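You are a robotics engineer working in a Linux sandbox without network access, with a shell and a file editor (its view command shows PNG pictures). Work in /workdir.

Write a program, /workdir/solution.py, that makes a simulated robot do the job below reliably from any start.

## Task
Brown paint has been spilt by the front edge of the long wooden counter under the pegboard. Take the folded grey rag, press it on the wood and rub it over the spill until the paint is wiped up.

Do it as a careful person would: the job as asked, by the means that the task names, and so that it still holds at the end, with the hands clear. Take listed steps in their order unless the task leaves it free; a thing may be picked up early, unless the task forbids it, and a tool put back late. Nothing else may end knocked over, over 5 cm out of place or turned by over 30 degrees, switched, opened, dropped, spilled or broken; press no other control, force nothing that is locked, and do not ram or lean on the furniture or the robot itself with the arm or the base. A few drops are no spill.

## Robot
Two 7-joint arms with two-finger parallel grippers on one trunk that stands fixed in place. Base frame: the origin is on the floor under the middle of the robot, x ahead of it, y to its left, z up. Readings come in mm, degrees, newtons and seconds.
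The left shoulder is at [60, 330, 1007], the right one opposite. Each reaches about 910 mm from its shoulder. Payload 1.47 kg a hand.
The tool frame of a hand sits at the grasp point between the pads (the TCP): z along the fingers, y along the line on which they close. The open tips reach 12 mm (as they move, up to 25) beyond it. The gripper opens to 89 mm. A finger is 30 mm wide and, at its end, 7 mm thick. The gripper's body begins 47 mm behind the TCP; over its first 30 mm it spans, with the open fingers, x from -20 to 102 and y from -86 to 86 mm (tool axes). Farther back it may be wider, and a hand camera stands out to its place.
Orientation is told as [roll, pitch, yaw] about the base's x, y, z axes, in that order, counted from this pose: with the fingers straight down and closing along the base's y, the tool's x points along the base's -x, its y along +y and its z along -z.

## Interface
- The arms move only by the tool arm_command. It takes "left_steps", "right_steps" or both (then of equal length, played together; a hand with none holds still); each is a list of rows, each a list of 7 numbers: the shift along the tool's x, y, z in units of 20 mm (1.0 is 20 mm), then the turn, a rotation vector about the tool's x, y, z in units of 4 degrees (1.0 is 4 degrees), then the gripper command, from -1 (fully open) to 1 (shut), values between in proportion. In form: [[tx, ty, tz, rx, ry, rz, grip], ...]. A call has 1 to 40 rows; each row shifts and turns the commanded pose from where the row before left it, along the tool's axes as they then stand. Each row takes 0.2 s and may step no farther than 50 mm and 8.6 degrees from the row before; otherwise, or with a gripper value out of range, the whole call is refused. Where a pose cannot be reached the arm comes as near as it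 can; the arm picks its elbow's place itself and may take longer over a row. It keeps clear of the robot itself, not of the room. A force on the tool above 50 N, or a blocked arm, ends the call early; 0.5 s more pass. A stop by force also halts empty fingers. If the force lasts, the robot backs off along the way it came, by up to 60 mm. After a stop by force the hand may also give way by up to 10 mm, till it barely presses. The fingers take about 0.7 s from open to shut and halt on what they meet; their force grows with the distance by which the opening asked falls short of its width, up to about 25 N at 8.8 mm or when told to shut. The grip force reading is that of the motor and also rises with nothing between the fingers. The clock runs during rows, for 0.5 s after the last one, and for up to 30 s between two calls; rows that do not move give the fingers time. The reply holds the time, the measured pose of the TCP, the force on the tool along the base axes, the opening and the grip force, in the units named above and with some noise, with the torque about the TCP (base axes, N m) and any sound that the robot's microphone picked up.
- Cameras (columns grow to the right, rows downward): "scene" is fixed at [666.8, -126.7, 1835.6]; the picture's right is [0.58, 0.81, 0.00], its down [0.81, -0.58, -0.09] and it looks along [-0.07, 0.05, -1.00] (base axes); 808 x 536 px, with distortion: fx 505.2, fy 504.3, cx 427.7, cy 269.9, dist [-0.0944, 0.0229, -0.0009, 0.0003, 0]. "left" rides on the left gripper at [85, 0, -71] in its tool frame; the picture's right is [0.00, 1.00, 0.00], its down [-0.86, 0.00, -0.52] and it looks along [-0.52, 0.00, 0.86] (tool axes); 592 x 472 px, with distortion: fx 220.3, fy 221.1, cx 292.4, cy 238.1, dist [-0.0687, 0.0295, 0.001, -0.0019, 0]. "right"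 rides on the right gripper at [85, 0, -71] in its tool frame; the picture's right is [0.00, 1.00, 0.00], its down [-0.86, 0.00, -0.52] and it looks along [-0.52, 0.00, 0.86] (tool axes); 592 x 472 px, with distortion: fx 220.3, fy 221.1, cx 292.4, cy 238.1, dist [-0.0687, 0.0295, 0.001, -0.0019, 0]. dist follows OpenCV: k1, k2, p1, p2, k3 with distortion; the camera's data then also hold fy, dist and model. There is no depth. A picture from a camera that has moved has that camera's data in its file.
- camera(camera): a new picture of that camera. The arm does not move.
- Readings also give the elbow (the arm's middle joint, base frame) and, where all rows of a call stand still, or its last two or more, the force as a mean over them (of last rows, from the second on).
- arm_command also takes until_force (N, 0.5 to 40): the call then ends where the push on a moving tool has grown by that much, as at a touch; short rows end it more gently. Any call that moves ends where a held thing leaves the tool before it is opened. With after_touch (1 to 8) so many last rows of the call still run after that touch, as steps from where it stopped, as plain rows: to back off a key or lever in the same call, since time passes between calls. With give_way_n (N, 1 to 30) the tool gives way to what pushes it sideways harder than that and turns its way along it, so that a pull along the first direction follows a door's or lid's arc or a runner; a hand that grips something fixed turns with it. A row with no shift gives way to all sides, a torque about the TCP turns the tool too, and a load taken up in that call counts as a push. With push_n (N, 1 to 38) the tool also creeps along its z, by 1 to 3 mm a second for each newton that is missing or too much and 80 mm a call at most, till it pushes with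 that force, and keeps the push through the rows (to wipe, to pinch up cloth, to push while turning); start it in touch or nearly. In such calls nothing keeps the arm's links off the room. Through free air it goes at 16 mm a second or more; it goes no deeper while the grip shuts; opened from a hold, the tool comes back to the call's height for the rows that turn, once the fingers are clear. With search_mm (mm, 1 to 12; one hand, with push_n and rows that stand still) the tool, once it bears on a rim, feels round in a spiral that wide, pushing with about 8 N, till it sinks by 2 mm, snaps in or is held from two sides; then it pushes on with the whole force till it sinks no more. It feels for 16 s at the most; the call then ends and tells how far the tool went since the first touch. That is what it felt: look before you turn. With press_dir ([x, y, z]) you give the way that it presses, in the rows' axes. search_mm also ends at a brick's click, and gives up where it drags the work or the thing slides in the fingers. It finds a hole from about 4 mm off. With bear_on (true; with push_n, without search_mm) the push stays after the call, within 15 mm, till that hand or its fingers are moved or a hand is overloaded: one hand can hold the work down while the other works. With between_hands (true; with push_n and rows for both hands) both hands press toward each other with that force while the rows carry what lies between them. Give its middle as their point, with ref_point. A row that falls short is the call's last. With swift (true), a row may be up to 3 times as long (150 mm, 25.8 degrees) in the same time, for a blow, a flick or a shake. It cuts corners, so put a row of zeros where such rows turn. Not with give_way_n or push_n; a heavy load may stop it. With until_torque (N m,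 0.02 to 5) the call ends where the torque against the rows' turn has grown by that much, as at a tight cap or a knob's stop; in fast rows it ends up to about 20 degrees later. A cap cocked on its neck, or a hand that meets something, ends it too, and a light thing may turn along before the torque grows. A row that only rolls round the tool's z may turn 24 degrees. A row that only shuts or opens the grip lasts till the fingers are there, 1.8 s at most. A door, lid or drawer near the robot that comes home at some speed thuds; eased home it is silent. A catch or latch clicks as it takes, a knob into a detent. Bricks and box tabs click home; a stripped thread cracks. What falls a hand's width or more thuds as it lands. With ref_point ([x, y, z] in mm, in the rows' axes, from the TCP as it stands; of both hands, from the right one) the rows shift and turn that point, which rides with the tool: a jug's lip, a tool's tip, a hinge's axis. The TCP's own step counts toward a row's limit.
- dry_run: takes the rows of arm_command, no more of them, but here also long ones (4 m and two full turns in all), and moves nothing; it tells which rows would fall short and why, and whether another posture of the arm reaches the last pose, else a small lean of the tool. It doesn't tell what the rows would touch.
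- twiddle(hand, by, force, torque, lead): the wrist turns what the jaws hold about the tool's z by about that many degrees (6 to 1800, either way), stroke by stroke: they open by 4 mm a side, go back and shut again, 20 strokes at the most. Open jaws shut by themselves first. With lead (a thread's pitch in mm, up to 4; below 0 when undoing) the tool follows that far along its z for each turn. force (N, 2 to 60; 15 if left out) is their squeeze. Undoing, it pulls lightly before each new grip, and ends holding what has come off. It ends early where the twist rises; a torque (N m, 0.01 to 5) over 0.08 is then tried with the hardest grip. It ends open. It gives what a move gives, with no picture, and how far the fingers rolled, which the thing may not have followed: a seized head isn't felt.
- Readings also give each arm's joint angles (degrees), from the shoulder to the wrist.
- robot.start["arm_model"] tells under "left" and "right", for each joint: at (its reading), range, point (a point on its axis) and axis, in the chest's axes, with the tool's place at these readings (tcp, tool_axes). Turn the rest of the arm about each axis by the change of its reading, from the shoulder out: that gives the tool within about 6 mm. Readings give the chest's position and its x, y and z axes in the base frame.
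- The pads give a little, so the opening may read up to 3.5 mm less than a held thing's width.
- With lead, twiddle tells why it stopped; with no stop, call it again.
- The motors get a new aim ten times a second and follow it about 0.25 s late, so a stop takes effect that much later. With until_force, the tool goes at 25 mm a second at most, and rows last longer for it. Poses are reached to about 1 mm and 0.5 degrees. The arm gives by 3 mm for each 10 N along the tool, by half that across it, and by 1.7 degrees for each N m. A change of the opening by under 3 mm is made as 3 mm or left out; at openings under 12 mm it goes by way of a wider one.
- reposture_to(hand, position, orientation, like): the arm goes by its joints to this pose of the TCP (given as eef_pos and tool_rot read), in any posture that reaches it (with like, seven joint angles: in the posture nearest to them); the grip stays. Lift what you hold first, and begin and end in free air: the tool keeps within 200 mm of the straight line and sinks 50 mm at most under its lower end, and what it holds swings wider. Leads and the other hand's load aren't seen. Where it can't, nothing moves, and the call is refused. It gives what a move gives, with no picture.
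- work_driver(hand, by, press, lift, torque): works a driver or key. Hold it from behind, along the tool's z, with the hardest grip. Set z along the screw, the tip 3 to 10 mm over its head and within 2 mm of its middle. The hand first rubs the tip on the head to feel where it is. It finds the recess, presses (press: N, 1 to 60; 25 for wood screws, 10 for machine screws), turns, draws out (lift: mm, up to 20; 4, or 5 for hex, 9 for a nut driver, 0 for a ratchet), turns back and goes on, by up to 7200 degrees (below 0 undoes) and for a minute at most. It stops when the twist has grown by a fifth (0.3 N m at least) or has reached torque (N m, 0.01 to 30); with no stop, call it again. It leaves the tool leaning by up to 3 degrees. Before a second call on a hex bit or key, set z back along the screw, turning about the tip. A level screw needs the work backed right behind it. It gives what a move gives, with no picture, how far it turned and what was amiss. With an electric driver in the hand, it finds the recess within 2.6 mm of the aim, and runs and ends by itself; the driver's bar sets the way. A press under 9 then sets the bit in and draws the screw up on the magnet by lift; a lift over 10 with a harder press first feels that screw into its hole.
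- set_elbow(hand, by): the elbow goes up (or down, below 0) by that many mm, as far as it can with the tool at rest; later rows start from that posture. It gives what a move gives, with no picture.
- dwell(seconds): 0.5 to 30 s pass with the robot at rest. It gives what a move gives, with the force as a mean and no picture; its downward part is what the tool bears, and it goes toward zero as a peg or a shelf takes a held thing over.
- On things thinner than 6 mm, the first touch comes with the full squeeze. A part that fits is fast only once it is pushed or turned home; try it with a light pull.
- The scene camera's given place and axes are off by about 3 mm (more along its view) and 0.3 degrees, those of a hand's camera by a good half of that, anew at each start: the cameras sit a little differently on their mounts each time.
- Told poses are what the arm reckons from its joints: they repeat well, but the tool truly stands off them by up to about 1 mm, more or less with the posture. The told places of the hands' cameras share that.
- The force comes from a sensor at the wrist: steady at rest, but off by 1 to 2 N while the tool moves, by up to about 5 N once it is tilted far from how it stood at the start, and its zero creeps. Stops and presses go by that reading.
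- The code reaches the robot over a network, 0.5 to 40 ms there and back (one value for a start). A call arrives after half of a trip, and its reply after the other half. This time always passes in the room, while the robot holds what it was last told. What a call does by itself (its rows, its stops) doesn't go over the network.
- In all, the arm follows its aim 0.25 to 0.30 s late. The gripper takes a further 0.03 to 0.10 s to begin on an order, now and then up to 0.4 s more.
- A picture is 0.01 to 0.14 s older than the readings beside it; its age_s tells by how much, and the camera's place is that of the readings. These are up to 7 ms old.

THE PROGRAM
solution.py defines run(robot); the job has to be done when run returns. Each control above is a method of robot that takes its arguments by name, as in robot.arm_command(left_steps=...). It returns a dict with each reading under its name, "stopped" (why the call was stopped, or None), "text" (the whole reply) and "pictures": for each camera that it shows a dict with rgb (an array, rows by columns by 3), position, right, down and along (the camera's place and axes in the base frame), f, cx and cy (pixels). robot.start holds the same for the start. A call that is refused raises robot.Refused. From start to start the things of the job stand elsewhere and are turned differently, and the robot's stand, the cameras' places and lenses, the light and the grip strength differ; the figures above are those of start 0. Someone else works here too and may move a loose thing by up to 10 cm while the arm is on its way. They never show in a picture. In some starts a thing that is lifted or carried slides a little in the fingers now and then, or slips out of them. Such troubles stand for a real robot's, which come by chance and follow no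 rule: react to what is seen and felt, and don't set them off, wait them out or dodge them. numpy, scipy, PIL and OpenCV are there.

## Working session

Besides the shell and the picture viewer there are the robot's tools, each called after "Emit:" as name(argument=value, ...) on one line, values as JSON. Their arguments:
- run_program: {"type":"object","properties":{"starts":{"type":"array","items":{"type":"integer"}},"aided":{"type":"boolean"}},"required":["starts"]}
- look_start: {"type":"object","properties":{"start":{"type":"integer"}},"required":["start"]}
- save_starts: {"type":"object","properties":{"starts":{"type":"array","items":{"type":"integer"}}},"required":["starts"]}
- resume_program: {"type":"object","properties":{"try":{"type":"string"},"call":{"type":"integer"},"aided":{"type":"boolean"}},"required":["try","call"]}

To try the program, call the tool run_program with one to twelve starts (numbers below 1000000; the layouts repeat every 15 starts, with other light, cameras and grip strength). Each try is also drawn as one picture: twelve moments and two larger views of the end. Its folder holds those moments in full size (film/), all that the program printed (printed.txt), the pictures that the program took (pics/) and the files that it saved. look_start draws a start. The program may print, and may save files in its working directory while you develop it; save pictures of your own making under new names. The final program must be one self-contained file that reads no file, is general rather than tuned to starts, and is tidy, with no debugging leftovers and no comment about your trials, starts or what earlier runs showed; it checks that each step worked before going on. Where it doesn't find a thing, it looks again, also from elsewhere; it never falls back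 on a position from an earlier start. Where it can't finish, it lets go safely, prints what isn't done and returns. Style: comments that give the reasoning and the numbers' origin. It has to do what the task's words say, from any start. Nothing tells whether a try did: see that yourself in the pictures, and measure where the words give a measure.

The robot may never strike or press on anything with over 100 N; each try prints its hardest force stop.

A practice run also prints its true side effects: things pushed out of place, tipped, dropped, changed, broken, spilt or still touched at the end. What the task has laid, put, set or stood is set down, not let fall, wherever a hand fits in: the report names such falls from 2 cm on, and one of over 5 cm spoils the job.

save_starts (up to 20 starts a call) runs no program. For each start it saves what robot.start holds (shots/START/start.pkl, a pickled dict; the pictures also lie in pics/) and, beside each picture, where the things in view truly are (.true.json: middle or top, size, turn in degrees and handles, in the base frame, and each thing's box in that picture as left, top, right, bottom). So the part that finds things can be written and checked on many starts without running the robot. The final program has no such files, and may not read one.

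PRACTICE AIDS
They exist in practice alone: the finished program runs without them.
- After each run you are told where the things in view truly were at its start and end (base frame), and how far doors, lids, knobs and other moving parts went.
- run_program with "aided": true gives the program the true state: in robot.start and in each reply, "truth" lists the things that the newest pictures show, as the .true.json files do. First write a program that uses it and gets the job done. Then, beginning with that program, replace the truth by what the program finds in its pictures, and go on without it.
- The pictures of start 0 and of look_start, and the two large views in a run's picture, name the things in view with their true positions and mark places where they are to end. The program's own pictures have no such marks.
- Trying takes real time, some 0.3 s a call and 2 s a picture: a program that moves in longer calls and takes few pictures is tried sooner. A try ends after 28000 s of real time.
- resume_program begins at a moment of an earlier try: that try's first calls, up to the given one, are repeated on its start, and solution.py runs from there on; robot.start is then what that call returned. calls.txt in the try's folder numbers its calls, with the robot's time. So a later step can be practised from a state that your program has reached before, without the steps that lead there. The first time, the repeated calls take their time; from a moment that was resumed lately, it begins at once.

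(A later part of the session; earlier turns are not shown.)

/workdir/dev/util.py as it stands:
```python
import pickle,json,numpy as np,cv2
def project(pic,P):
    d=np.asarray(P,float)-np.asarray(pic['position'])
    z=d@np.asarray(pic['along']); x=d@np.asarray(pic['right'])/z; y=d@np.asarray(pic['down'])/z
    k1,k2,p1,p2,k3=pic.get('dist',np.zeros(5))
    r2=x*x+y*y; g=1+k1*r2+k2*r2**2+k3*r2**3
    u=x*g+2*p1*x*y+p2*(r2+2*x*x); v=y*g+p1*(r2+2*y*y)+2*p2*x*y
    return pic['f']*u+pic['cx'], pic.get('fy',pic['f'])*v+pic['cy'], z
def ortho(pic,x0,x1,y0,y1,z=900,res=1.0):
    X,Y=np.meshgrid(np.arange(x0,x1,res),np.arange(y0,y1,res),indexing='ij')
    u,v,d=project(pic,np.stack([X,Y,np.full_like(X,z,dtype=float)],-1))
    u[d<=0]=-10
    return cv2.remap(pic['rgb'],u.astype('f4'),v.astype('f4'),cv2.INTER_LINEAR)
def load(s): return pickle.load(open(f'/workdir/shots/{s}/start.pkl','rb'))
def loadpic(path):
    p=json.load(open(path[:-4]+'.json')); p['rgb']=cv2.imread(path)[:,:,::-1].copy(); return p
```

View /tmp/o.png

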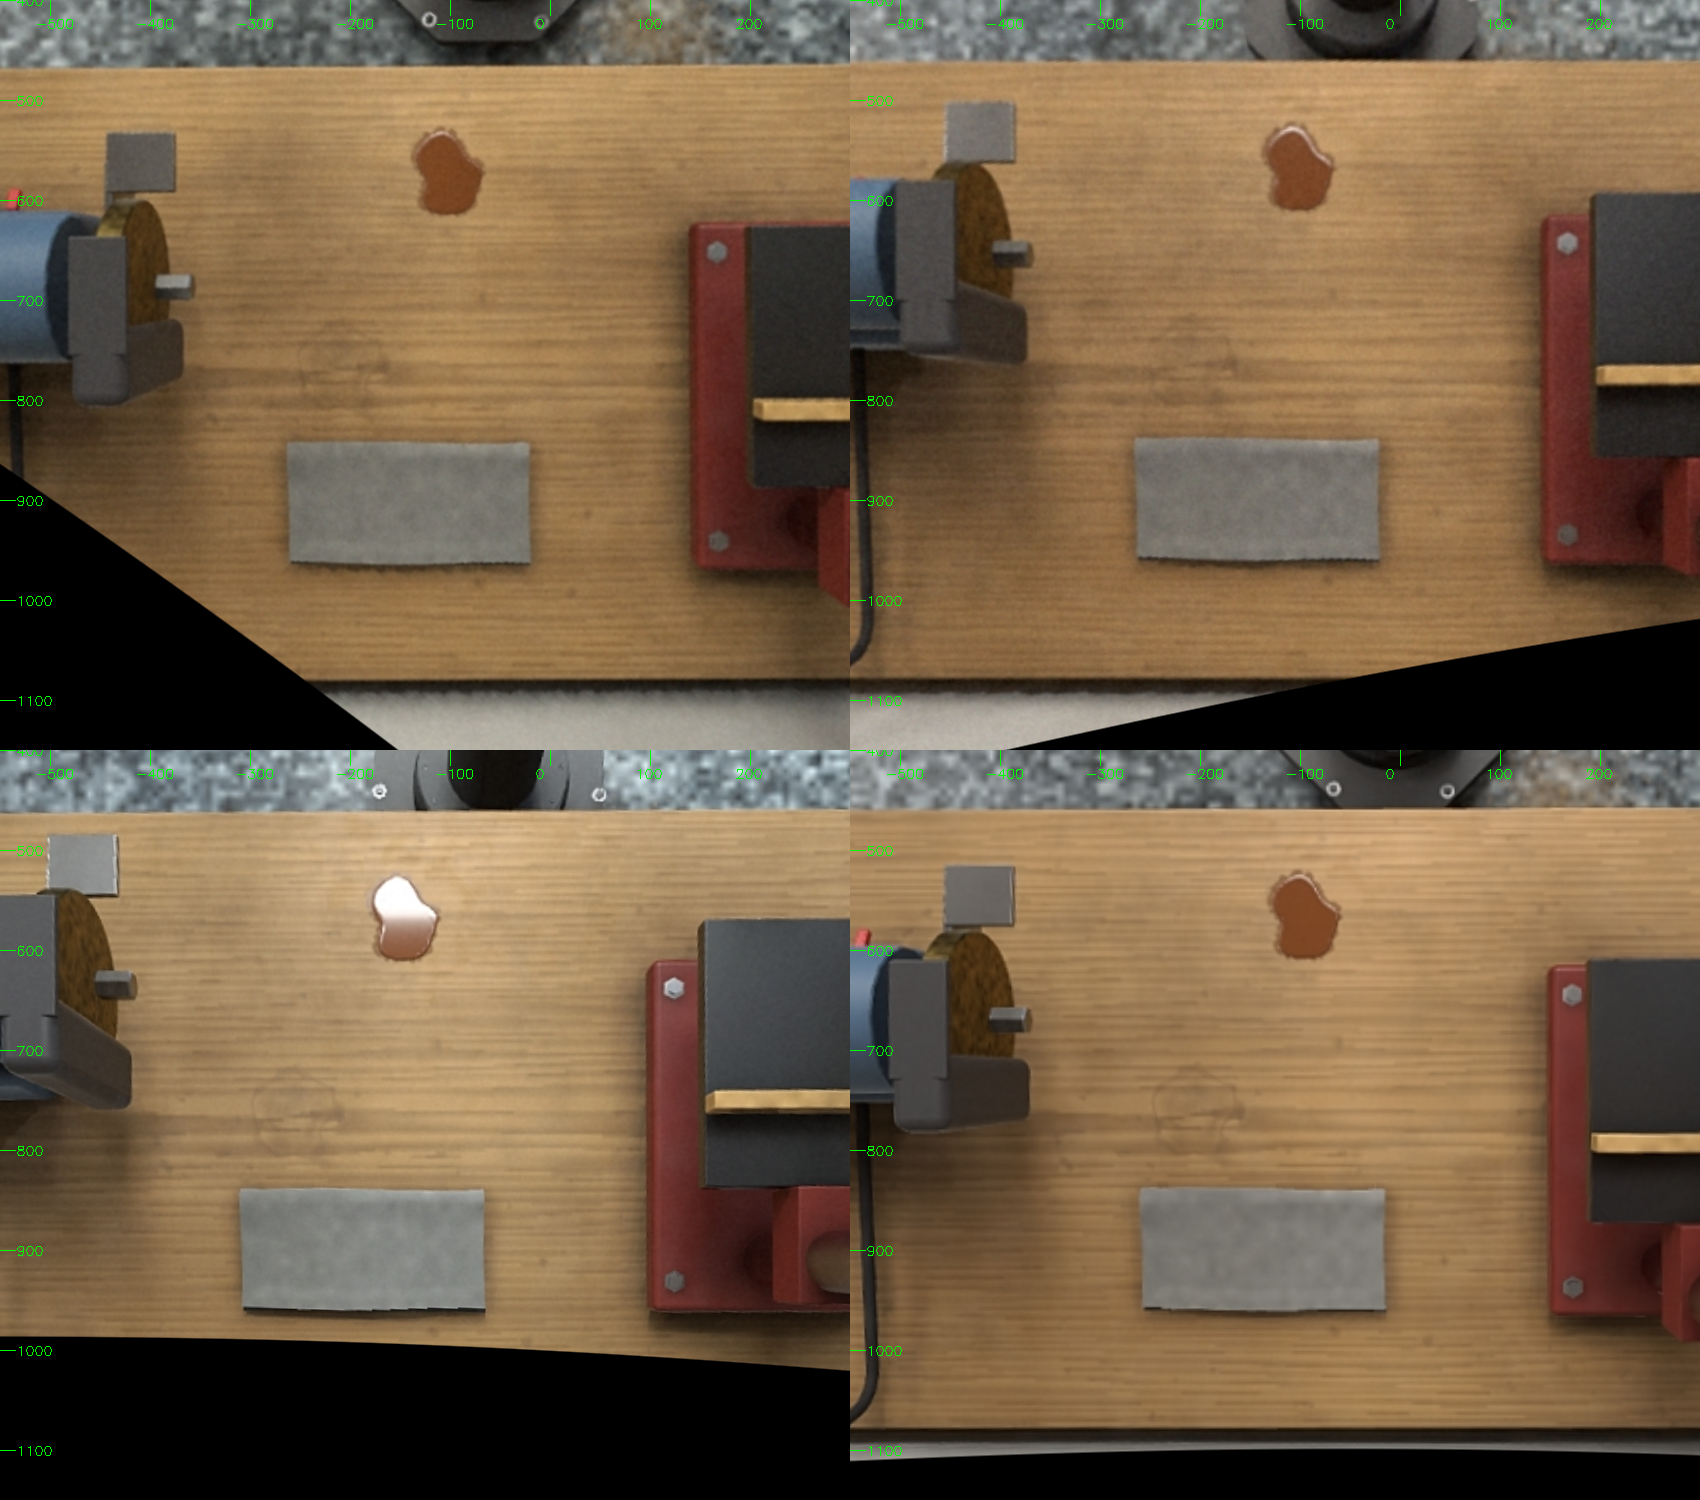

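```bash
cd /workdir; python3 -c "
import sys; sys.path.insert(0,'dev')
from util import *
for s in range(15):
    d=load(s); print(s,d['right_joint angles'],d['right_elbow'],d['left_joint angles'],d['left_elbow'])
"
cat > dev/lib.py <<'EOF'
import numpy as np, cv2
from scipy.spatial.transform import Rotation as Rot
R0=np.diag([-1.,1.,-1.])
def frame(heading,tilt,spin=0):
    h,t=np.radians([heading,tilt])
    z=np.array([np.sin(t)*np.cos(h),np.sin(t)*np.sin(h),-np.cos(t)])
    x=np.array([np.cos(t)*np.cos(h),np.cos(t)*np.sin(h),np.sin(t)])
    return np.column_stack([x,np.cross(z,x),z])@Rot.from_euler('z',spin,degrees=True).as_matrix()
def rpy(R): return Rot.from_matrix(R@R0.T).as_euler('xyz',degrees=True).tolist()
class Arm:
    def __init__(s,robot,side,grip=-1):
        s.robot,s.side,s.grip,s.r=robot,side,grip,robot.start
    @property
    def p(s): return np.array(s.r[s.side+'_eef_pos'])
    @property
    def R(s): return Rot.from_euler('xyz',s.r[s.side+'_tool_rot'],degrees=True).as_matrix()@R0
    def rows(s,way,step=35,turn=7):
        p,R,out=s.p,s.R,[]
        for q,Q in way:
            q=np.asarray(q,float); Q=R if Q is None else Q
            rv=Rot.from_matrix(R.T@Q).as_rotvec(degrees=True)
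            n=max(1,int(np.ceil(max(np.linalg.norm(q-p)/step,np.linalg.norm(rv)/turn))))
            d=(q-p)/n
            for i in range(n):
                out.append([*(R.T@d/20),*(rv/n/4),s.grip]); R=R@Rot.from_rotvec(rv/n,degrees=True).as_matrix()
            p=q
        return [[float(v) for v in r] for r in out]
    def log(s,tag):
        r=s.r;k=s.side
        print(f"{tag:14s} t={r['t']:.1f} p={r[k+'_eef_pos']} rot={r[k+'_tool_rot']} F={r[k+'_force']} w={r[k+'_grip_width']} g={r[k+'_grasp_force']} j={r[k+'_joint angles']} stop={r['stopped']}")
        extra=[l for l in r['text'].split('\n') if not l.startswith(('t:','left_','right_','chest'))]
        if extra: print('      ',extra)
        for th in (r.get('truth') or []) if isinstance(r.get('truth'),list) else []:
            if isinstance(th,dict) and 'rag' in th.get('name',''): print('      ',th)
    def send(s,rows,tag='',**kw):
        for i in range(0,len(rows),40):
            s.r=s.robot.arm_command(**{s.side+'_steps':rows[i:i+40]},**kw)
            s.log(tag)
            if s.r['stopped']: break
        return s.r
    def go(s,p,R=None,tag='go',step=35,turn=7,**kw): return s.send(s.rows([(p,R)],step,turn),tag,**kw)
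    def hold(s,grip,n=1,tag='grip',**kw):
        s.grip=grip
        return s.send([[0,0,0,0,0,0,grip]]*n,tag,**kw)
    def down(s): return (s.R.T@np.array([0,0,-1.])).tolist()
    def snap(s,*cams):
        for c in cams:
            s.r=s.robot.camera(camera=c)
        s.log('snap')
EOF
cat > dev/e1.py <<'EOF'
def run(robot):
    print(robot.start.get('truth'))
    L=Arm(robot,'left'); A=Arm(robot,'right')
    L.go([340,230,1200]); A.r=L.r
    p=np.array([480,-170,1130.])
    A.send(A.rows([((A.p+p)/2,frame(100,0)),(p,frame(15,0))]),'turn')
    print(A.r.keys(), A.r['pictures'].keys())
    A.snap('right','left')
    g=np.array([875,-141,915.]); h=13
    for t in (30,35,40,45,50):
        print(t,robot.dry_run(right_steps=A.rows([(g+[-60,-14,90],frame(h,t)),(g,None)]))['text'])
    A.go(g+[-60,-14,90],frame(h,40)); A.snap('right','scene')
    A.hold(-0.3)
    A.go(g+[0,0,35])
    A.go(g+[0,0,-20],step=4,until_force=5,tag='touch')
    A.snap('right','scene','left')
    A.hold(-0.3,4,push_n=10,press_dir=A.down(),tag='press')
    A.hold(1,6,push_n=10,press_dir=A.down(),tag='pinch')
    A.snap('right','scene','left')
    A.go(A.p+[-20,-4,40],step=10)
    A.snap('right','scene','left')
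    A.go([680,-150,1060],frame(h,0),step=20)
    A.snap('right','scene','left')
EOF
cat dev/lib.py dev/e1.py > solution.py
```

```text
0 [88.0, -45.4, -46.7, 118.2, -31.4, 95.6, -132.1] [91.1, -515.0, 1238.0] [32.0, -6.4, 6.4, 87.0, 0.7, 99.4, -141.5] [73.0, 315.1, 1304.1]
1 [69.1, -33.6, -27.2, 112.8, -14.8, 97.6, -136.0] [37.9, -454.0, 1277.1] [42.5, -13.1, -4.7, 102.6, -1.1, 90.4, -142.0] [52.0, 344.0, 1303.9]
2 [63.1, -30.5, -24.0, 114.1, -11.8, 94.2, -138.7] [30.1, -435.1, 1283.9] [38.4, -9.9, 1.3, 106.5, 0.2, 83.3, -140.4] [61.0, 327.9, 1305.1]
3 [66.9, -34.4, -25.5, 110.6, -14.3, 100.8, -137.3] [31.0, -455.1, 1274.9] [30.9, -6.9, 7.0, 87.2, 0.9, 99.7, -142.1] [70.9, 316.0, 1304.1]
4 [70.5, -33.9, -26.9, 105.9, -15.1, 104.5, -136.3] [41.1, -454.9, 1276.0] [41.1, -12.3, -3.5, 99.4, -0.7, 92.9, -142.3] [54.0, 339.9, 1304.0]
5 [87.4, -44.3, -46.0, 116.6, -30.4, 96.4, -132.9] [89.0, -510.0, 1241.9] [57.3, -14.5, -17.9, 95.4, -4.4, 98.4, -140.7] [60.0, 360.0, 1303.0]
6 [85.6, -39.2, -51.9, 113.6, -29.9, 92.6, -140.6] [88.9, -492.9, 1255.2] [34.3, -10.2, 2.9, 94.8, 0.5, 95.5, -142.7] [58.0, 328.0, 1305.0]
7 [62.3, -27.0, -22.7, 103.9, -10.3, 101.1, -140.1] [35.9, -419.0, 1290.1] [49.3, -19.1, -12.2, 111.2, -3.9, 87.5, -142.1] [38.0, 373.1, 1301.0]
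8 [71.1, -30.3, -27.7, 103.5, -14.0, 103.3, -136.7] [48.1, -440.2, 1283.1] [49.4, -19.9, -12.7, 108.5, -4.3, 91.0, -142.6] [34.9, 377.0, 1299.8]
9 [74.3, -51.8, -37.9, 122.4, -29.5, 100.9, -137.7] [35.0, -535.9, 1221.0] [43.9, -12.7, -6.1, 98.5, -1.4, 94.1, -142.1] [54.2, 342.9, 1304.0]
10 [68.4, -34.0, -25.8, 105.9, -14.5, 104.9, -137.3] [34.9, -454.0, 1275.8] [42.4, -23.6, -8.6, 115.0, -3.5, 88.4, -145.4] [14.1, 383.1, 1296.0]
11 [76.2, -40.5, -40.5, 116.6, -25.1, 95.8, -139.5] [55.1, -492.9, 1256.0] [37.6, -9.4, 1.6, 99.6, 0.2, 89.8, -140.9] [62.0, 326.8, 1305.2]
12 [75.5, -29.9, -42.1, 115.1, -19.6, 88.0, -141.8] [66.0, -446.9, 1279.8] [40.8, -13.4, -4.0, 98.4, -0.9, 94.9, -143.2] [50.0, 343.8, 1303.8]
13 [70.0, -34.8, -26.3, 104.4, -15.3, 106.9, -136.6] [38.2, -459.0, 1274.9] [48.6, -14.6, -11.7, 93.0, -3.0, 101.3, -143.3] [52.2, 354.9, 1303.1]
14 [82.8, -50.3, -42.0, 119.4, -31.6, 100.7, -133.5] [70.0, -533.0, 1224.1] [54.7, -19.0, -16.4, 113.1, -5.3, 85.3, -140.4] [44.9, 377.0, 1300.0]
```

Emit:
run_program(starts=[0], aided=true)

```text
start 0: the program crashed; ended at 7 s after 4 calls; force stops 0; side effects: none; picture: runs/002_start0/film.png
truly, at the start (base frame, mm): grey rag middle [901.0, -141.0, 906.0], its own corners [[962.0, -19.0, 903.0], [958.0, -20.0, 909.0], [955.0, -260.0, 909.0], [959.0, -260.0, 903.0]], 53% lying open; wire wheel middle [680.0, -370.0, 1050.0], turned to 0.0 degrees (shut 0.0, open 360.0); buffer switch middle [597.0, -520.0, 939.0], turned to -0.0 degrees (shut 0.0, open 50.0); drill press switch middle [667.0, 250.0, 1384.0], turned to -0.0 degrees (shut 0.0, open 50.0); drill chuck middle [735.0, 250.0, 1224.0], turned to 0.0 degrees (shut 0.0, open 360.0); drill quill middle [735.0, 250.0, 1303.0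], slid to -0.0 (shut 0.0, open 66.0)
truly, at the end (base frame, mm): grey rag middle [901.0, -141.0, 906.0], its own corners [[962.0, -19.0, 903.0], [958.0, -20.0, 909.0], [955.0, -260.0, 909.0], [959.0, -260.0, 903.0]], 53% lying open; wire wheel middle [680.0, -370.0, 1050.0], turned to 0.0 degrees (shut 0.0, open 360.0); drill press switch middle [667.0, 250.0, 1384.0], turned to -0.0 degrees (shut 0.0, open 50.0); drill chuck middle [735.0, 250.0, 1224.0], turned to 0.0 degrees (shut 0.0, open 360.0); drill quill middle [735.0, 250.0, 1303.0], slid to -0.0 (shut 0.0, open 66.0); buffer switch middle [597.0, -520.0, 939.0], turned to -0.0 degrees (shut 0.0, open 50.0)
truly, parts that move: wire wheel turns from 0 (shut) to 360 (open) degrees: 0 at the start, 0 to 0 on the way, 0 at the end; buffer switch turns from 0 (shut) to 50 (open) degrees: -0 at the start, -0 to -0 on the way, -0 at the end; drill press switch turns from 0 (shut) to 50 (open) degrees: -0 at the start, -0 to -0 on the way, -0 at the end; drill chuck turns from 0 (shut) to 360 (open) degrees: 0 at the start, 0 to 0 on the way, 0 at the end; drill quill slides from 0 (shut) to 66 (open) mm: -0 at the start, -0 to -0 on the way, -0 at the end
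.0], 'moves': 'turns', 'axis': [0.0, 0.0, -1.0], 'pivot': [735.0, 250.0, 1200.0], 'now': 0.0, 'shut_open': [0.0, 360.0]}, {'name': 'drill quill', 'centre': [735.0, 250.0, 1303.0], 'moves': 'slides', 'axis': [0.0, 0.0, -1.0], 'now': -0.0, 'shut_open': [0.0, 66.0]}]
go             t=1.6 p=[339.8, 231.1, 1199.9] rot=[-0.1, 0.0, -0.1] F=[0.0, -0.3, -0.1] w=88.9 g=0.0 j=[27.2, -28.6, -4.8, 104.6, -2.3, 103.9, -157.7] stop=None
       ["left joints allow a turn about the tool's z of: [20.0, -360.0]"]
       {'name': 'grey rag', 'centre': [901.0, -141.0, 906.0], 'corners': [[840.0, -262.0, 903.0], [959.0, -260.0, 903.0], [962.0, -19.0, 903.0], [841.0, -21.0, 903.0]], 'top_z': 913.0, 'own_corners': [[962.0, -19.0, 903.0], [958.0, -20.0, 909.0], [955.0, -260.0, 909.0], [959.0, -260.0, 903.0]], 'lies_open': 0.53}
turn           t=7.2 p=[480.3, -169.7, 1129.6] rot=[0.0, -0.1, -165.1] F=[-0.2, -0.4, 0.0] w=88.9 g=0.0 j=[62.5, -5.4, -39.0, 94.8, -3.4, 89.5, 8.7] stop=None
       ["right joints allow a turn about the tool's z of: [160.0, -230.0]"]
       {'name': 'grey rag', 'centre': [901.0, -141.0, 906.0], 'corners': [[840.0, -262.0, 903.0], [959.0, -260.0, 903.0], [962.0, -19.0, 903.0], [841.0, -21.0, 903.0]], 'top_z': 913.0, 'own_corners': [[962.0, -19.0, 903.0], [958.0, -20.0, 909.0], [955.0, -260.0, 909.0], [959.0, -260.0, 903.0]], 'lies_open': 0.53}
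dict_keys(['stopped', 'text', 't', 'left_eef_pos', 'left_tool_rot', 'left_force', 'left_ft_torque', 'left_grip_width', 'left_grasp_force', 'left_joint angles', 'left_elbow', 'right_eef_pos', 'right_tool_rot', 'right_force', 'right_ft_torque', 'right_grip_width', 'right_grasp_force', 'right_joint angles', 'right_elbow', "right joints allow a turn about the tool's z of", 'chest position', 'chest axes', 'truth', 'pictures']) dict_keys([])
Traceback (most recent call last):
  File "solution.py", line 57, in run
    A.snap('right','left')
    ~~~~~~^^^^^^^^^^^^^^^^
  File "solution.py", line 49, in snap
    s.log('snap')
    ~~~~~^^^^^^^^
  File "solution.py", line 30, in log
    print(f"{tag:14s} t={r['t']:.1f} p={r[k+'_eef_pos']} rot={r[k+'_tool_rot']} F={r[k+'_force']} w={r[k+'_grip_width']} g={r[k+'_grasp_force']} j={r[k+'_joint angles']} stop={r['stopped']}")
                         ~^^^^^
KeyError: 't'
```

```bash
cd /workdir; python3 - <<'EOF'
s=open('dev/lib.py').read()
i=s.index("    def snap")
s=s[:i]+'''    def snap(s,*cams):
        for c in cams:
            r=s.robot.camera(camera=c)
        for th in r.get('truth') or []:
            if 'rag' in th.get('name',''): print('   snap',{k:v for k,v in th.items() if k!='name'})
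        return r
'''
s=s.replace("""        for th in (r.get('truth') or []) if isinstance(r.get('truth'),list) else []:
            if isinstance(th,dict) and 'rag' in th.get('name',''): print('      ',th)
""","")
s=s.replace("'left_','right_','chest'","'left_','right_','chest','left joints','right joints'")
open('dev/lib.py','w').write(s)
EOF
sed -i "/print(robot.start.get('truth'))/d; /print(A.r.keys()/d" dev/e1.py
cat dev/lib.py dev/e1.py > solution.py
```

```text
(no output)
```

Emit:
run_program(starts=[0], aided=true)

```text
start 0: the program ran to its end; ended at 25 s after 31 calls; force stops 0; side effects: grey rag is still touched; picture: runs/003_start0/film.png
truly, at the start (base frame, mm): grey rag middle [901.0, -141.0, 906.0], its own corners [[962.0, -19.0, 903.0], [958.0, -20.0, 909.0], [955.0, -260.0, 909.0], [959.0, -260.0, 903.0]], 53% lying open; wire wheel middle [680.0, -370.0, 1050.0], turned to 0.0 degrees (shut 0.0, open 360.0); buffer switch middle [597.0, -520.0, 939.0], turned to -0.0 degrees (shut 0.0, open 50.0); drill press switch middle [667.0, 250.0, 1384.0], turned to -0.0 degrees (shut 0.0, open 50.0); drill chuck middle [735.0, 250.0, 1224.0], turned to 0.0 degrees (shut 0.0, open 360.0); drill quill middle [735.0, 250.0, 1303.0], slid to -0.0 (shut 0.0, open 66.0)
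truly, at the end (base frame, mm): grey rag middle [660.0, -156.0, 994.0], its own corners [[673.0, -131.0, 903.0], [681.0, -130.0, 912.0], [646.0, -172.0, 925.0], [631.0, -166.0, 920.0]], 12% lying open; wire wheel middle [680.0, -370.0, 1050.0], turned to 0.0 degrees (shut 0.0, open 360.0); drill press switch middle [667.0, 250.0, 1384.0], turned to -0.0 degrees (shut 0.0, open 50.0); drill chuck middle [735.0, 250.0, 1224.0], turned to 0.0 degrees (shut 0.0, open 360.0); buffer switch middle [597.0, -520.0, 939.0], turned to -0.0 degrees (shut 0.0, open 50.0); drill quill middle [735.0, 250.0, 1303.0], slid to -0.0 (shut 0.0, open 66.0)
truly, parts that move: wire wheel turns from 0 (shut) to 360 (open) degrees: 0 at the start, 0 to 0 on the way, 0 at the end; buffer switch turns from 0 (shut) to 50 (open) degrees: -0 at the start, -0 to -0 on the way, -0 at the end; drill press switch turns from 0 (shut) to 50 (open) degrees: -0 at the start, -0 to -0 on the way, -0 at the end; drill chuck turns from 0 (shut) to 360 (open) degrees: 0 at the start, 0 to 0 on the way, 0 at the end; drill quill slides from 0 (shut) to 66 (open) mm: -0 at the start, -0 to -0 on the way, -0 at the end
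 stop=None
go             t=14.0 p=[875.2, -141.6, 952.1] rot=[-0.2, 40.2, -167.3] F=[-0.2, -0.1, 1.0] w=58.1 g=0.0 j=[27.6, 58.9, -29.6, 52.1, 36.6, 34.9, -15.6] stop=None
touch          t=16.2 p=[875.8, -141.7, 930.8] rot=[-0.1, 40.2, -167.3] F=[0.0, -0.6, 2.1] w=58.1 g=0.2 j=[27.4, 60.0, -28.4, 53.4, 36.9, 32.4, -16.4] stop=stopped in row 9 (right hand): the force on the tool changed by as much as was asked; the commanded pose now lies on the row's line, as far along as the tool got
       ["stopped in row 9 (right hand): the force on the tool changed by as much as was asked; the commanded pose now lies on the row's line, as far along as the tool got"]
   snap {'centre': [901.0, -140.0, 906.0], 'corners': [[840.0, -261.0, 903.0], [959.0, -260.0, 903.0], [962.0, -19.0, 903.0], [841.0, -21.0, 903.0]], 'top_z': 913.0, 'own_corners': [[962.0, -19.0, 903.0], [957.0, -20.0, 909.0], [954.0, -260.0, 909.0], [959.0, -260.0, 903.0]], 'lies_open': 0.53}
press          t=17.6 p=[875.7, -141.7, 929.5] rot=[0.0, 40.6, -167.2] F=[-1.5, -0.9, 8.1] w=58.5 g=1.1 j=[27.5, 59.9, -28.2, 54.1, 37.1, 31.4, -16.8] stop=None
pinch          t=20.6 p=[876.1, -141.1, 932.3] rot=[0.3, 40.9, -166.8] F=[0.3, -0.1, 10.1] w=10.3 g=21.5 j=[27.6, 59.7, -28.2, 54.1, 36.9, 31.2, -16.8] stop=None
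   snap {'centre': [897.0, -136.0, 907.0], 'corners': [[942.0, -244.0, 903.0], [944.0, -19.0, 903.0], [829.0, -55.0, 904.0], [826.0, -227.0, 903.0]], 'top_z': 934.0, 'own_corners': [[944.0, -19.0, 903.0], [940.0, -22.0, 909.0], [938.0, -244.0, 909.0], [942.0, -244.0, 903.0]], 'lies_open': 0.43}
go             t=22.2 p=[855.1, -145.5, 961.2] rot=[0.2, 40.2, -166.9] F=[-0.2, -0.3, -0.1] w=9.9 g=20.8 j=[30.4, 52.0, -28.9, 63.0, 35.9, 31.1, -17.9] stop=None
   snap {'centre': [878.0, -140.0, 917.0], 'corners': [[813.0, -231.0, 903.0], [933.0, -228.0, 903.0], [931.0, -38.0, 903.0], [814.0, -64.0, 903.0]], 'top_z': 963.0, 'own_corners': [[931.0, -38.0, 903.0], [927.0, -40.0, 909.0], [929.0, -229.0, 909.0], [933.0, -228.0, 903.0]], 'lies_open': 0.38}
go             t=25.0 p=[680.8, -150.4, 1060.1] rot=[0.1, -0.1, -167.2] F=[0.2, 0.0, -1.1] w=9.9 g=20.3 j=[26.7, 47.4, -30.6, 35.2, 22.3, 100.9, -3.5] stop=None
   snap {'centre': [660.0, -156.0, 994.0], 'corners': [[620.0, -232.0, 1011.0], [733.0, -156.0, 994.0], [723.0, -126.0, 978.0], [595.0, -115.0, 980.0]], 'top_z': 1075.0, 'own_corners': [[673.0, -131.0, 903.0], [681.0, -130.0, 912.0], [646.0, -172.0, 925.0], [631.0, -166.0, 920.0]], 'lies_open': 0.12}
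```

View /workdir/runs/003_start0/film.png

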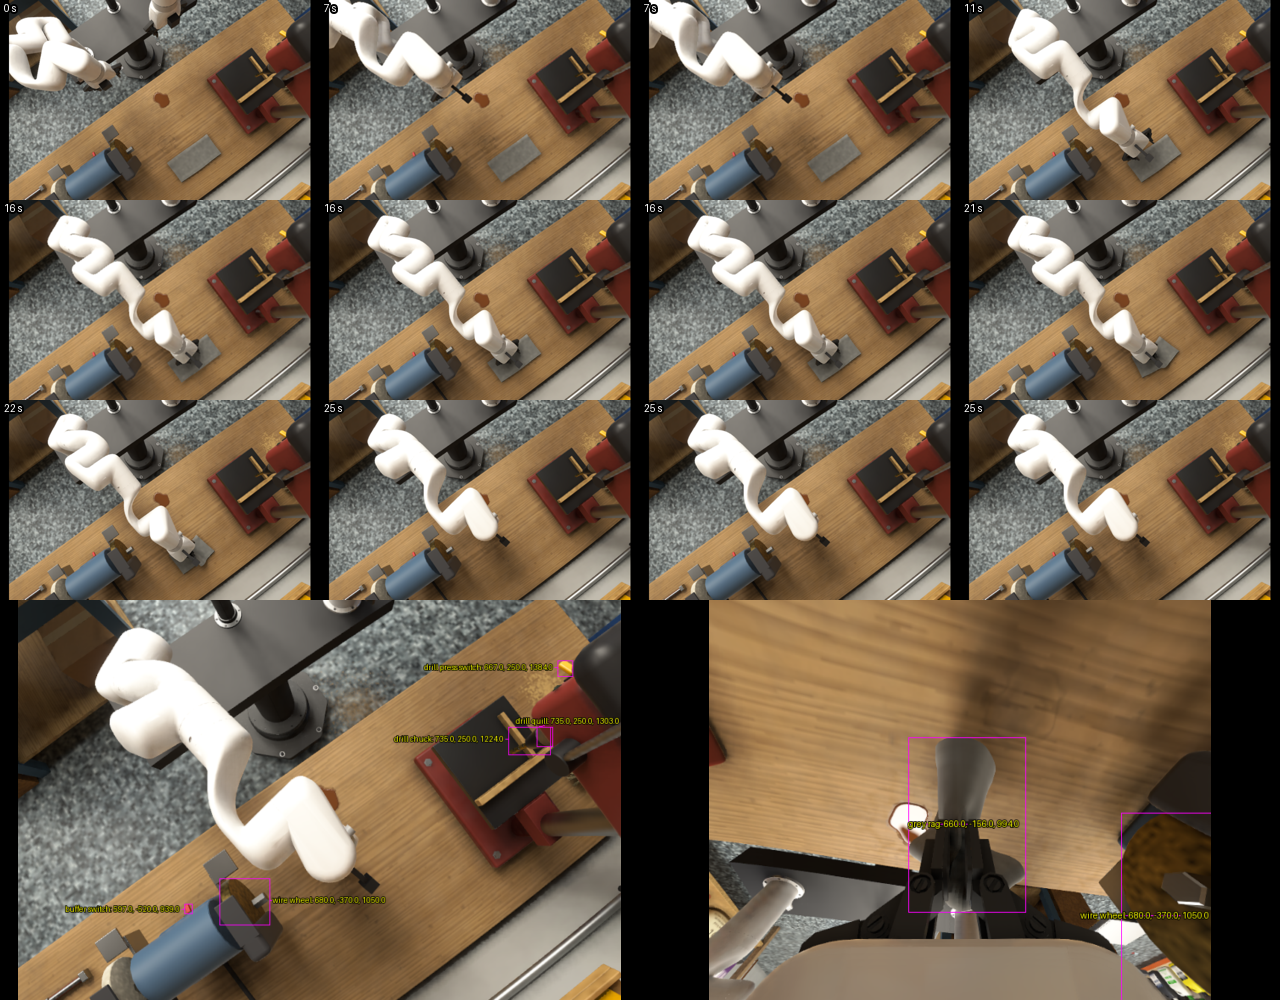

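```bash
cd /workdir; cat runs/003_start0/printed.txt | cut -c1-260 | head -20; ls runs/003_start0/ runs/003_start0/*/; cat runs/003_start0/calls.txt | cut -c1-150
```

```text
go             t=1.6 p=[339.8, 231.1, 1199.9] rot=[-0.1, 0.0, -0.1] F=[0.0, -0.3, -0.1] w=88.9 g=0.0 j=[27.2, -28.6, -4.8, 104.6, -2.3, 103.9, -157.7] stop=None
turn           t=7.2 p=[480.3, -169.7, 1129.6] rot=[0.0, -0.1, -165.1] F=[-0.2, -0.4, 0.0] w=88.9 g=0.0 j=[62.5, -5.4, -39.0, 94.8, -3.4, 89.5, 8.7] stop=None
   snap {'centre': [901.0, -141.0, 906.0], 'corners': [[840.0, -262.0, 903.0], [959.0, -260.0, 903.0], [962.0, -19.0, 903.0], [841.0, -21.0, 903.0]], 'top_z': 913.0, 'own_corners': [[962.0, -19.0, 903.0], [958.0, -20.0, 909.0], [955.0, -260.0, 909.0], [959.0, 
30 right hand would fall short: row 15 (row 15: the arm is stretched; short by 7.0 mm and 0.0 degrees; no clear posture reaches the last pose from here; it does with the tool turned by [7.0, -29.0, 0.0] degrees about the base axes)
35 every row is in reach
40 every row is in reach
45 every row is in reach
50 every row is in reach
go             t=10.8 p=[814.3, -153.9, 1005.8] rot=[-0.2, 40.2, -167.3] F=[-0.1, -0.1, 0.0] w=88.9 g=0.1 j=[37.0, 40.5, -33.4, 76.6, 36.2, 30.5, -20.1] stop=None
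   snap {'centre': [901.0, -141.0, 906.0], 'corners': [[840.0, -262.0, 903.0], [959.0, -260.0, 903.0], [962.0, -19.0, 903.0], [841.0, -21.0, 903.0]], 'top_z': 913.0, 'own_corners': [[962.0, -19.0, 903.0], [958.0, -20.0, 909.0], [955.0, -260.0, 909.0], [959.0, 
grip           t=12.8 p=[814.4, -153.9, 1005.8] rot=[-0.2, 40.2, -167.3] F=[-0.1, -0.3, 0.1] w=58.1 g=0.0 j=[37.0, 40.5, -33.4, 76.6, 36.2, 30.5, -20.1] stop=None
go             t=14.0 p=[875.2, -141.6, 952.1] rot=[-0.2, 40.2, -167.3] F=[-0.2, -0.1, 1.0] w=58.1 g=0.0 j=[27.6, 58.9, -29.6, 52.1, 36.6, 34.9, -15.6] stop=None
touch          t=16.2 p=[875.8, -141.7, 930.8] rot=[-0.1, 40.2, -167.3] F=[0.0, -0.6, 2.1] w=58.1 g=0.2 j=[27.4, 60.0, -28.4, 53.4, 36.9, 32.4, -16.4] stop=stopped in row 9 (right hand): the force on the tool changed by as much as was asked; the commanded pose
       ["stopped in row 9 (right hand): the force on the tool changed by as much as was asked; the commanded pose now lies on the row's line, as far along as the tool got"]
   snap {'centre': [901.0, -140.0, 906.0], 'corners': [[840.0, -261.0, 903.0], [959.0, -260.0, 903.0], [962.0, -19.0, 903.0], [841.0, -21.0, 903.0]], 'top_z': 913.0, 'own_corners': [[962.0, -19.0, 903.0], [957.0, -20.0, 909.0], [954.0, -260.0, 909.0], [959.0, 
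press          t=17.6 p=[875.7, -141.7, 929.5] rot=[0.0, 40.6, -167.2] F=[-1.5, -0.9, 8.1] w=58.5 g=1.1 j=[27.5, 59.9, -28.2, 54.1, 37.1, 31.4, -16.8] stop=None
pinch          t=20.6 p=[876.1, -141.1, 932.3] rot=[0.3, 40.9, -166.8] F=[0.3, -0.1, 10.1] w=10.3 g=21.5 j=[27.6, 59.7, -28.2, 54.1, 36.9, 31.2, -16.8] stop=None
   snap {'centre': [897.0, -136.0, 907.0], 'corners': [[942.0, -244.0, 903.0], [944.0, -19.0, 903.0], [829.0, -55.0, 904.0], [826.0, -227.0, 903.0]], 'top_z': 934.0, 'own_corners': [[944.0, -19.0, 903.0], [940.0, -22.0, 909.0], [938.0, -244.0, 909.0], [942.0, 
go             t=22.2 p=[855.1, -145.5, 961.2] rot=[0.2, 40.2, -166.9] F=[-0.2, -0.3, -0.1] w=9.9 g=20.8 j=[30.4, 52.0, -28.9, 63.0, 35.9, 31.1, -17.9] stop=None
   snap {'centre': [878.0, -140.0, 917.0], 'corners': [[813.0, -231.0, 903.0], [933.0, -228.0, 903.0], [931.0, -38.0, 903.0], [814.0, -64.0, 903.0]], 'top_z': 963.0, 'own_corners': [[931.0, -38.0, 903.0], [927.0, -40.0, 909.0], [929.0, -229.0, 909.0], [933.0, 
runs/003_start0/:
calls.txt
film
film.png
pics
printed.txt
solution.py

runs/003_start0/film/:
00_0s.png
01_7s.png
02_7s.png
03_11s.png
04_16s.png
05_16s.png
06_16s.png
07_21s.png
08_22s.png
09_25s.png
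10_25s.png
11_25s.png

runs/003_start0/pics/:
000_left.json
000_left.png
000_right.json
000_right.png
000_scene.json
000_scene.png
004_right.json
004_right.png
005_left.json
005_left.png
012_right.json
012_right.png
013_scene.json
013_scene.png
018_right.json
018_right.png
019_scene.json
019_scene.png
020_left.json
020_left.png
023_right.json
023_right.png
024_scene.json
024_scene.png
025_left.json
025_left.png
027_right.json
027_right.png
028_scene.json
028_scene.png
029_left.json
029_left.png
031_right.json
031_right.png
032_scene.json
032_scene.png
033_left.json
033_left.png
1 1.6 s arm_command
2 7.2 s arm_command
3 7.2 s camera
4 7.2 s camera
5 7.2 s dry_run
6 7.2 s dry_run
7 7.2 s dry_run
8 7.2 s dry_run
9 7.2 s dry_run
10 10.8 s arm_command
11 10.8 s camera
12 10.8 s camera
13 12.8 s arm_command
14 14.0 s arm_command
15 16.2 s arm_command
16 16.2 s camera
17 16.2 s camera
18 16.3 s camera
19 17.6 s arm_command
20 20.6 s arm_command
21 20.6 s camera
22 20.6 s camera
23 20.6 s camera
24 22.2 s arm_command
25 22.2 s camera
26 22.2 s camera
27 22.2 s camera
28 25.0 s arm_command
29 25.0 s camera
30 25.0 s camera
31 25.1 s camera
```

```bash
cd /workdir; cat > dev/sheet.py <<'EOF'
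import sys,cv2,numpy as np,os
out,cols,w=sys.argv[1],int(sys.argv[2]),int(sys.argv[3])
ims=[]
for f in sys.argv[4:]:
    im=cv2.imread(f); im=cv2.resize(im,(w,int(w*im.shape[0]/im.shape[1])),interpolation=cv2.INTER_AREA)
    cv2.putText(im,f.replace('runs/','').replace('/pics','')[-34:],(4,16),0,.5,(0,255,0),1); ims.append(im)
h=max(i.shape[0] for i in ims)
ims=[np.pad(i,((0,h-i.shape[0]),(0,0),(0,0))) for i in ims]
while len(ims)%cols: ims.append(ims[0]*0)
cv2.imwrite(out,np.vstack([np.hstack(ims[i:i+cols]) for i in range(0,len(ims),cols)]))
EOF
cd runs/003_start0/pics; python3 /workdir/dev/sheet.py /tmp/s.png 3 592 004_right.png 005_left.png 012_right.png 018_right.png 023_right.png 027_right.png 025_left.png 029_left.png 033_left.png
```

```text
(no output)
```

View /tmp/s.png

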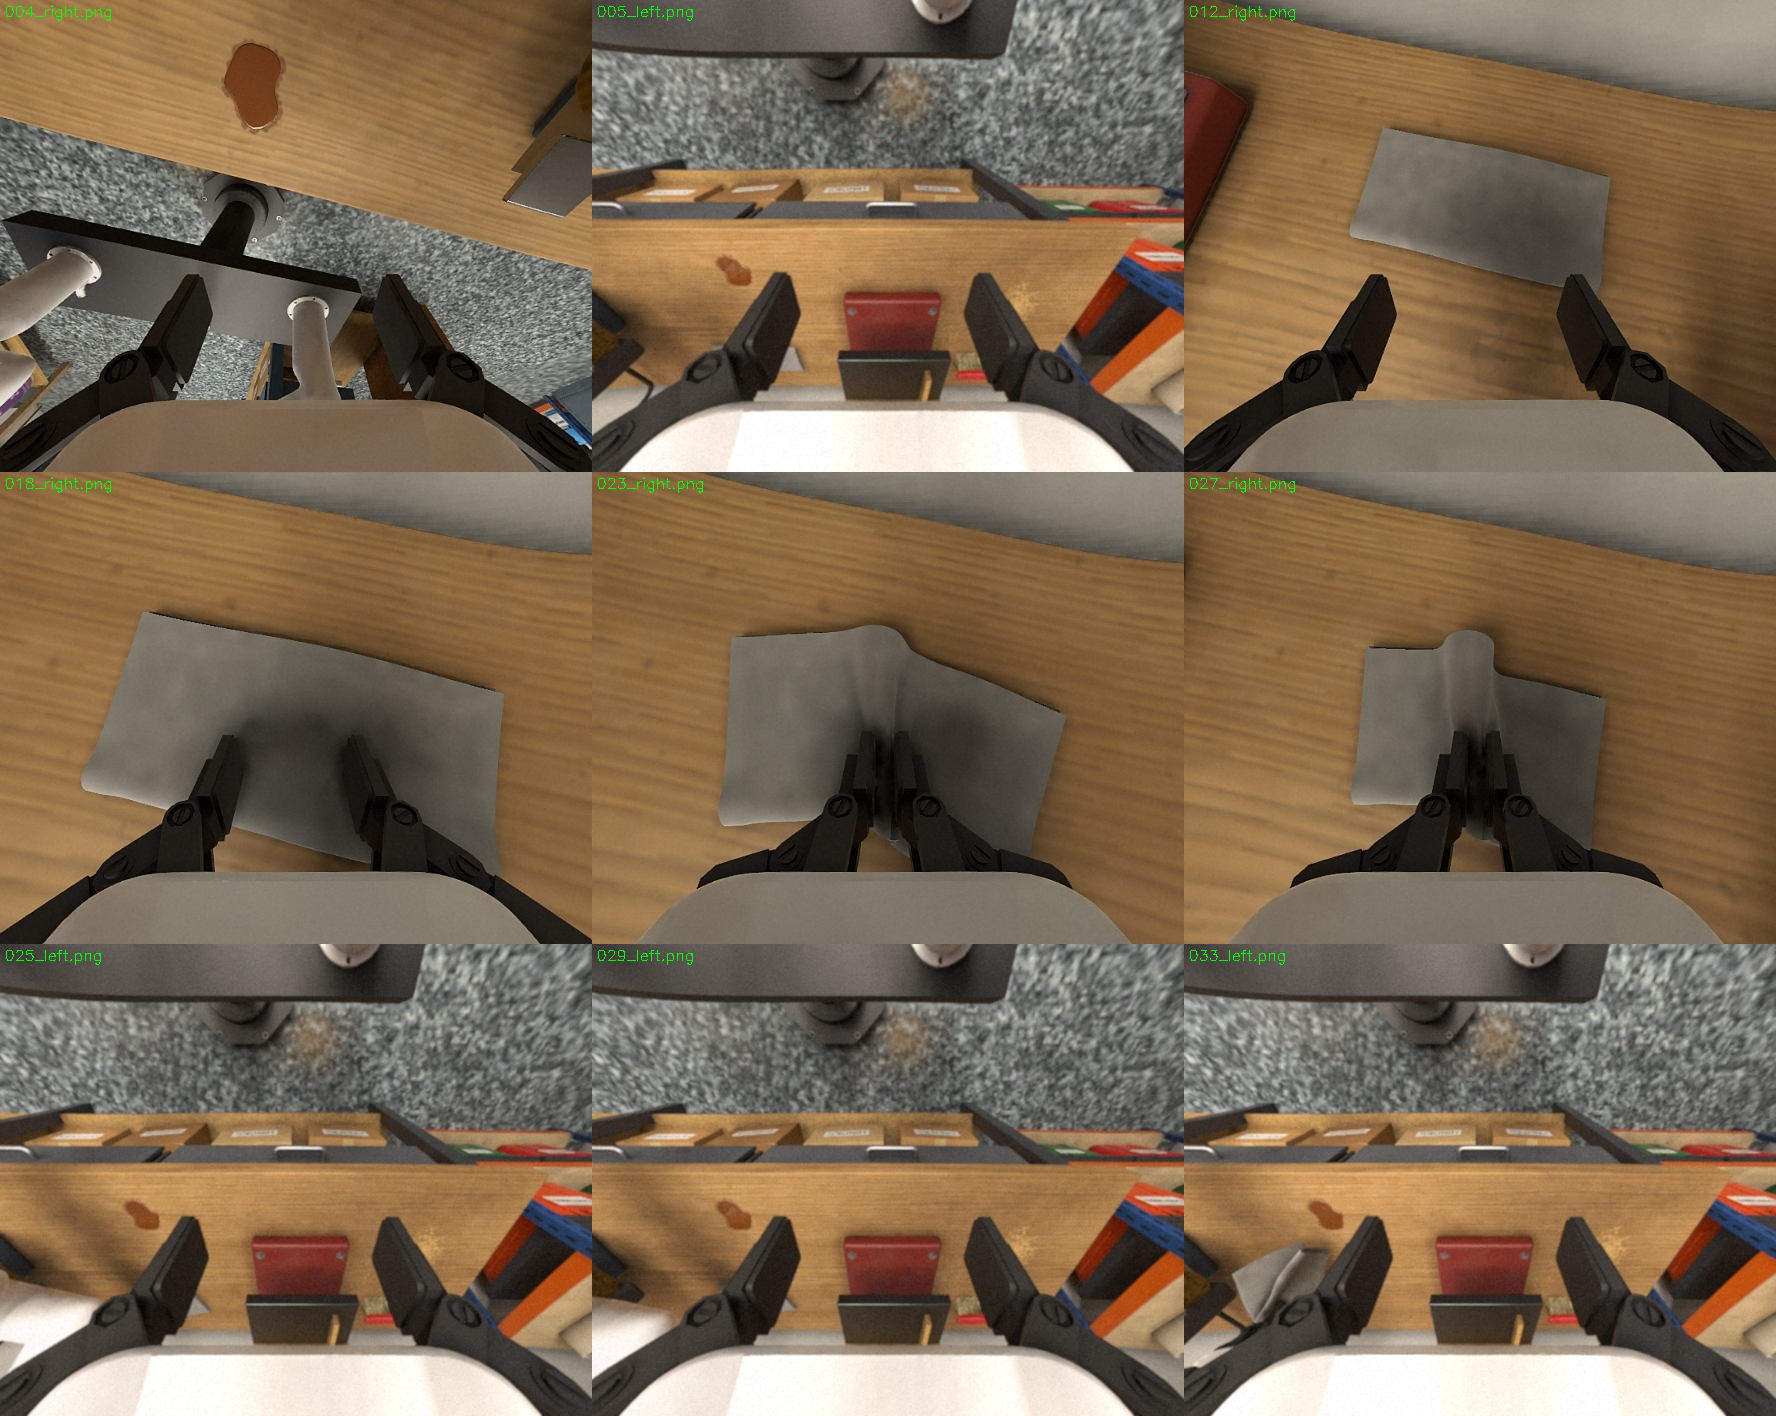

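```bash
cd /workdir; cat > dev/e2.py <<'EOF'
def run(robot):
    A=Arm(robot,'right',1); L=Arm(robot,'left')
    L.go([440,130,1080],frame(180-55,0)); A.r=L.r
    A.go(A.p+[0,0,10],step=10)
    A.go([720,-105,945],frame(0,0),step=15,turn=3)
    A.snap('right','left')
    A.go([680,-105,945],step=15)
    A.go(A.p+[0,0,-30],step=4,until_force=4,tag='touch')
    A.hold(1,4,push_n=10,tag='press')
    A.snap('right','left')
    p=A.p
    A.send(A.rows([([520,-105,p[2]],None)],step=10),'wipe',push_n=10)
    A.snap('right','left')
    A.go(A.p+[0,0,12],step=10)
    A.go([720,-105,A.p[2]],step=20)
    A.snap('right','left','scene')
EOF
cat dev/lib.py dev/e2.py > solution.py
```

```text
(no output)
```

Emit:
resume_program(try="003_start0", call=20, aided=true)

```text
start 0: the program ran to its end; ended at 39 s after 18 calls; force stops 0; side effects: grey rag is still touched; picture: runs/004_start0/film.png
truly, at the start (base frame, mm): grey rag middle [901.0, -141.0, 906.0], its own corners [[962.0, -19.0, 903.0], [958.0, -20.0, 909.0], [955.0, -260.0, 909.0], [959.0, -260.0, 903.0]], 53% lying open; wire wheel middle [680.0, -370.0, 1050.0], turned to 0.0 degrees (shut 0.0, open 360.0); buffer switch middle [597.0, -520.0, 939.0], turned to -0.0 degrees (shut 0.0, open 50.0); drill press switch middle [667.0, 250.0, 1384.0], turned to -0.0 degrees (shut 0.0, open 50.0); drill chuck middle [735.0, 250.0, 1224.0], turned to 0.0 degrees (shut 0.0, open 360.0); drill quill middle [735.0, 250.0, 1303.0], slid to -0.0 (shut 0.0, open 66.0)
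truly, at the end (base frame, mm): grey rag middle [708.0, -105.0, 910.0], its own corners [[759.0, 6.0, 903.0], [755.0, 4.0, 909.0], [718.0, -220.0, 909.0], [720.0, -220.0, 903.0]], 40% lying open; wire wheel middle [680.0, -370.0, 1050.0], turned to 0.0 degrees (shut 0.0, open 360.0); drill chuck middle [735.0, 250.0, 1224.0], turned to 0.0 degrees (shut 0.0, open 360.0); drill quill middle [735.0, 250.0, 1303.0], slid to -0.0 (shut 0.0, open 66.0); drill press switch middle [667.0, 250.0, 1384.0], turned to -0.0 degrees (shut 0.0, open 50.0); buffer switch middle [597.0, -520.0, 939.0], turned to -0.0 degrees (shut 0.0, open 50.0); sandpaper drawer middle [631.0, 250.0, 706.0], slid to -0.0 (shut 0.0, open 340.0)
truly, parts that move: wire wheel turns from 0 (shut) to 360 (open) degrees: 0 at the start, 0 to 0 on the way, 0 at the end; buffer switch turns from 0 (shut) to 50 (open) degrees: -0 at the start, -0 to -0 on the way, -0 at the end; drill press switch turns from 0 (shut) to 50 (open) degrees: -0 at the start, -0 to -0 on the way, -0 at the end; drill chuck turns from 0 (shut) to 360 (open) degrees: 0 at the start, 0 to 0 on the way, 0 at the end; drill quill slides from 0 (shut) to 66 (open) mm: -0 at the start, -0 to -0 on the way, -0 at the end; sandpaper drawer slides from 0 (shut) to 340 (open) mm: -0 at the start, -0 to -0 on the way, -0 at the end
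[25.0, 63.8, -29.5, 24.7, 26.7, 94.7, 12.8] stop=None
   snap {'centre': [714.0, -104.0, 911.0], 'corners': [[726.0, -219.0, 903.0], [776.0, 5.0, 903.0], [658.0, -18.0, 903.0], [622.0, -164.0, 913.0]], 'top_z': 958.0, 'own_corners': [[776.0, 5.0, 903.0], [772.0, 3.0, 909.0], [722.0, -219.0, 909.0], [726.0, -219.0, 903.0]], 'lies_open': 0.41}
go             t=28.3 p=[680.3, -104.9, 945.4] rot=[-0.1, -0.5, -179.9] F=[0.1, -0.1, -0.5] w=9.5 g=20.4 j=[40.9, 47.4, -39.3, 59.5, 28.2, 82.0, 7.2] stop=None
touch          t=30.0 p=[680.9, -104.5, 934.4] rot=[-0.2, -0.3, -179.7] F=[0.1, -0.4, 1.5] w=9.9 g=19.8 j=[41.2, 47.4, -38.8, 61.4, 28.1, 79.9, 6.8] stop=stopped in row 6 (right hand): the force on the tool changed by as much as was asked; the commanded pose now lies on the row's line, as far along as the tool got
       ["stopped in row 6 (right hand): the force on the tool changed by as much as was asked; the commanded pose now lies on the row's line, as far along as the tool got"]
press          t=31.4 p=[680.9, -104.5, 931.9] rot=[-0.2, 0.1, -179.7] F=[-1.1, -1.2, 8.4] w=9.5 g=20.0 j=[41.6, 47.1, -38.8, 62.5, 28.1, 78.9, 6.7] stop=None
   snap {'centre': [675.0, -102.0, 908.0], 'corners': [[688.0, -219.0, 903.0], [735.0, 7.0, 903.0], [617.0, -16.0, 903.0], [583.0, -163.0, 907.0]], 'top_z': 946.0, 'own_corners': [[735.0, 7.0, 903.0], [731.0, 6.0, 909.0], [684.0, -219.0, 909.0], [688.0, -219.0, 903.0]], 'lies_open': 0.42}
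wipe           t=35.4 p=[521.8, -104.3, 931.8] rot=[-0.5, 0.4, -179.8] F=[3.2, 0.2, 10.2] w=9.9 g=20.0 j=[68.1, 13.6, -45.4, 110.8, 11.6, 59.4, 17.4] stop=None
   snap {'centre': [518.0, -102.0, 908.0], 'corners': [[533.0, -218.0, 903.0], [581.0, 7.0, 903.0], [462.0, -14.0, 904.0], [426.0, -164.0, 904.0]], 'top_z': 946.0, 'own_corners': [[581.0, 7.0, 903.0], [577.0, 5.0, 909.0], [529.0, -218.0, 909.0], [533.0, -218.0, 903.0]], 'lies_open': 0.42}
go             t=36.4 p=[518.7, -104.9, 937.1] rot=[-0.4, -0.2, -179.6] F=[0.4, 0.1, 0.1] w=9.5 g=19.8 j=[68.0, 13.0, -45.2, 110.3, 11.1, 60.9, 17.7] stop=None
go             t=39.1 p=[719.7, -106.0, 937.2] rot=[-0.5, -0.2, -179.6] F=[0.0, 0.0, 0.1] w=9.5 g=20.0 j=[27.7, 60.8, -31.6, 32.4, 27.8, 90.9, 11.0] stop=None
   snap {'centre': [708.0, -105.0, 910.0], 'corners': [[720.0, -220.0, 903.0], [759.0, 6.0, 903.0], [643.0, -27.0, 903.0], [618.0, -161.0, 912.0]], 'top_z': 951.0, 'own_corners': [[759.0, 6.0, 903.0], [755.0, 4.0, 909.0], [718.0, -220.0, 909.0], [720.0, -220.0, 903.0]], 'lies_open': 0.4}
```

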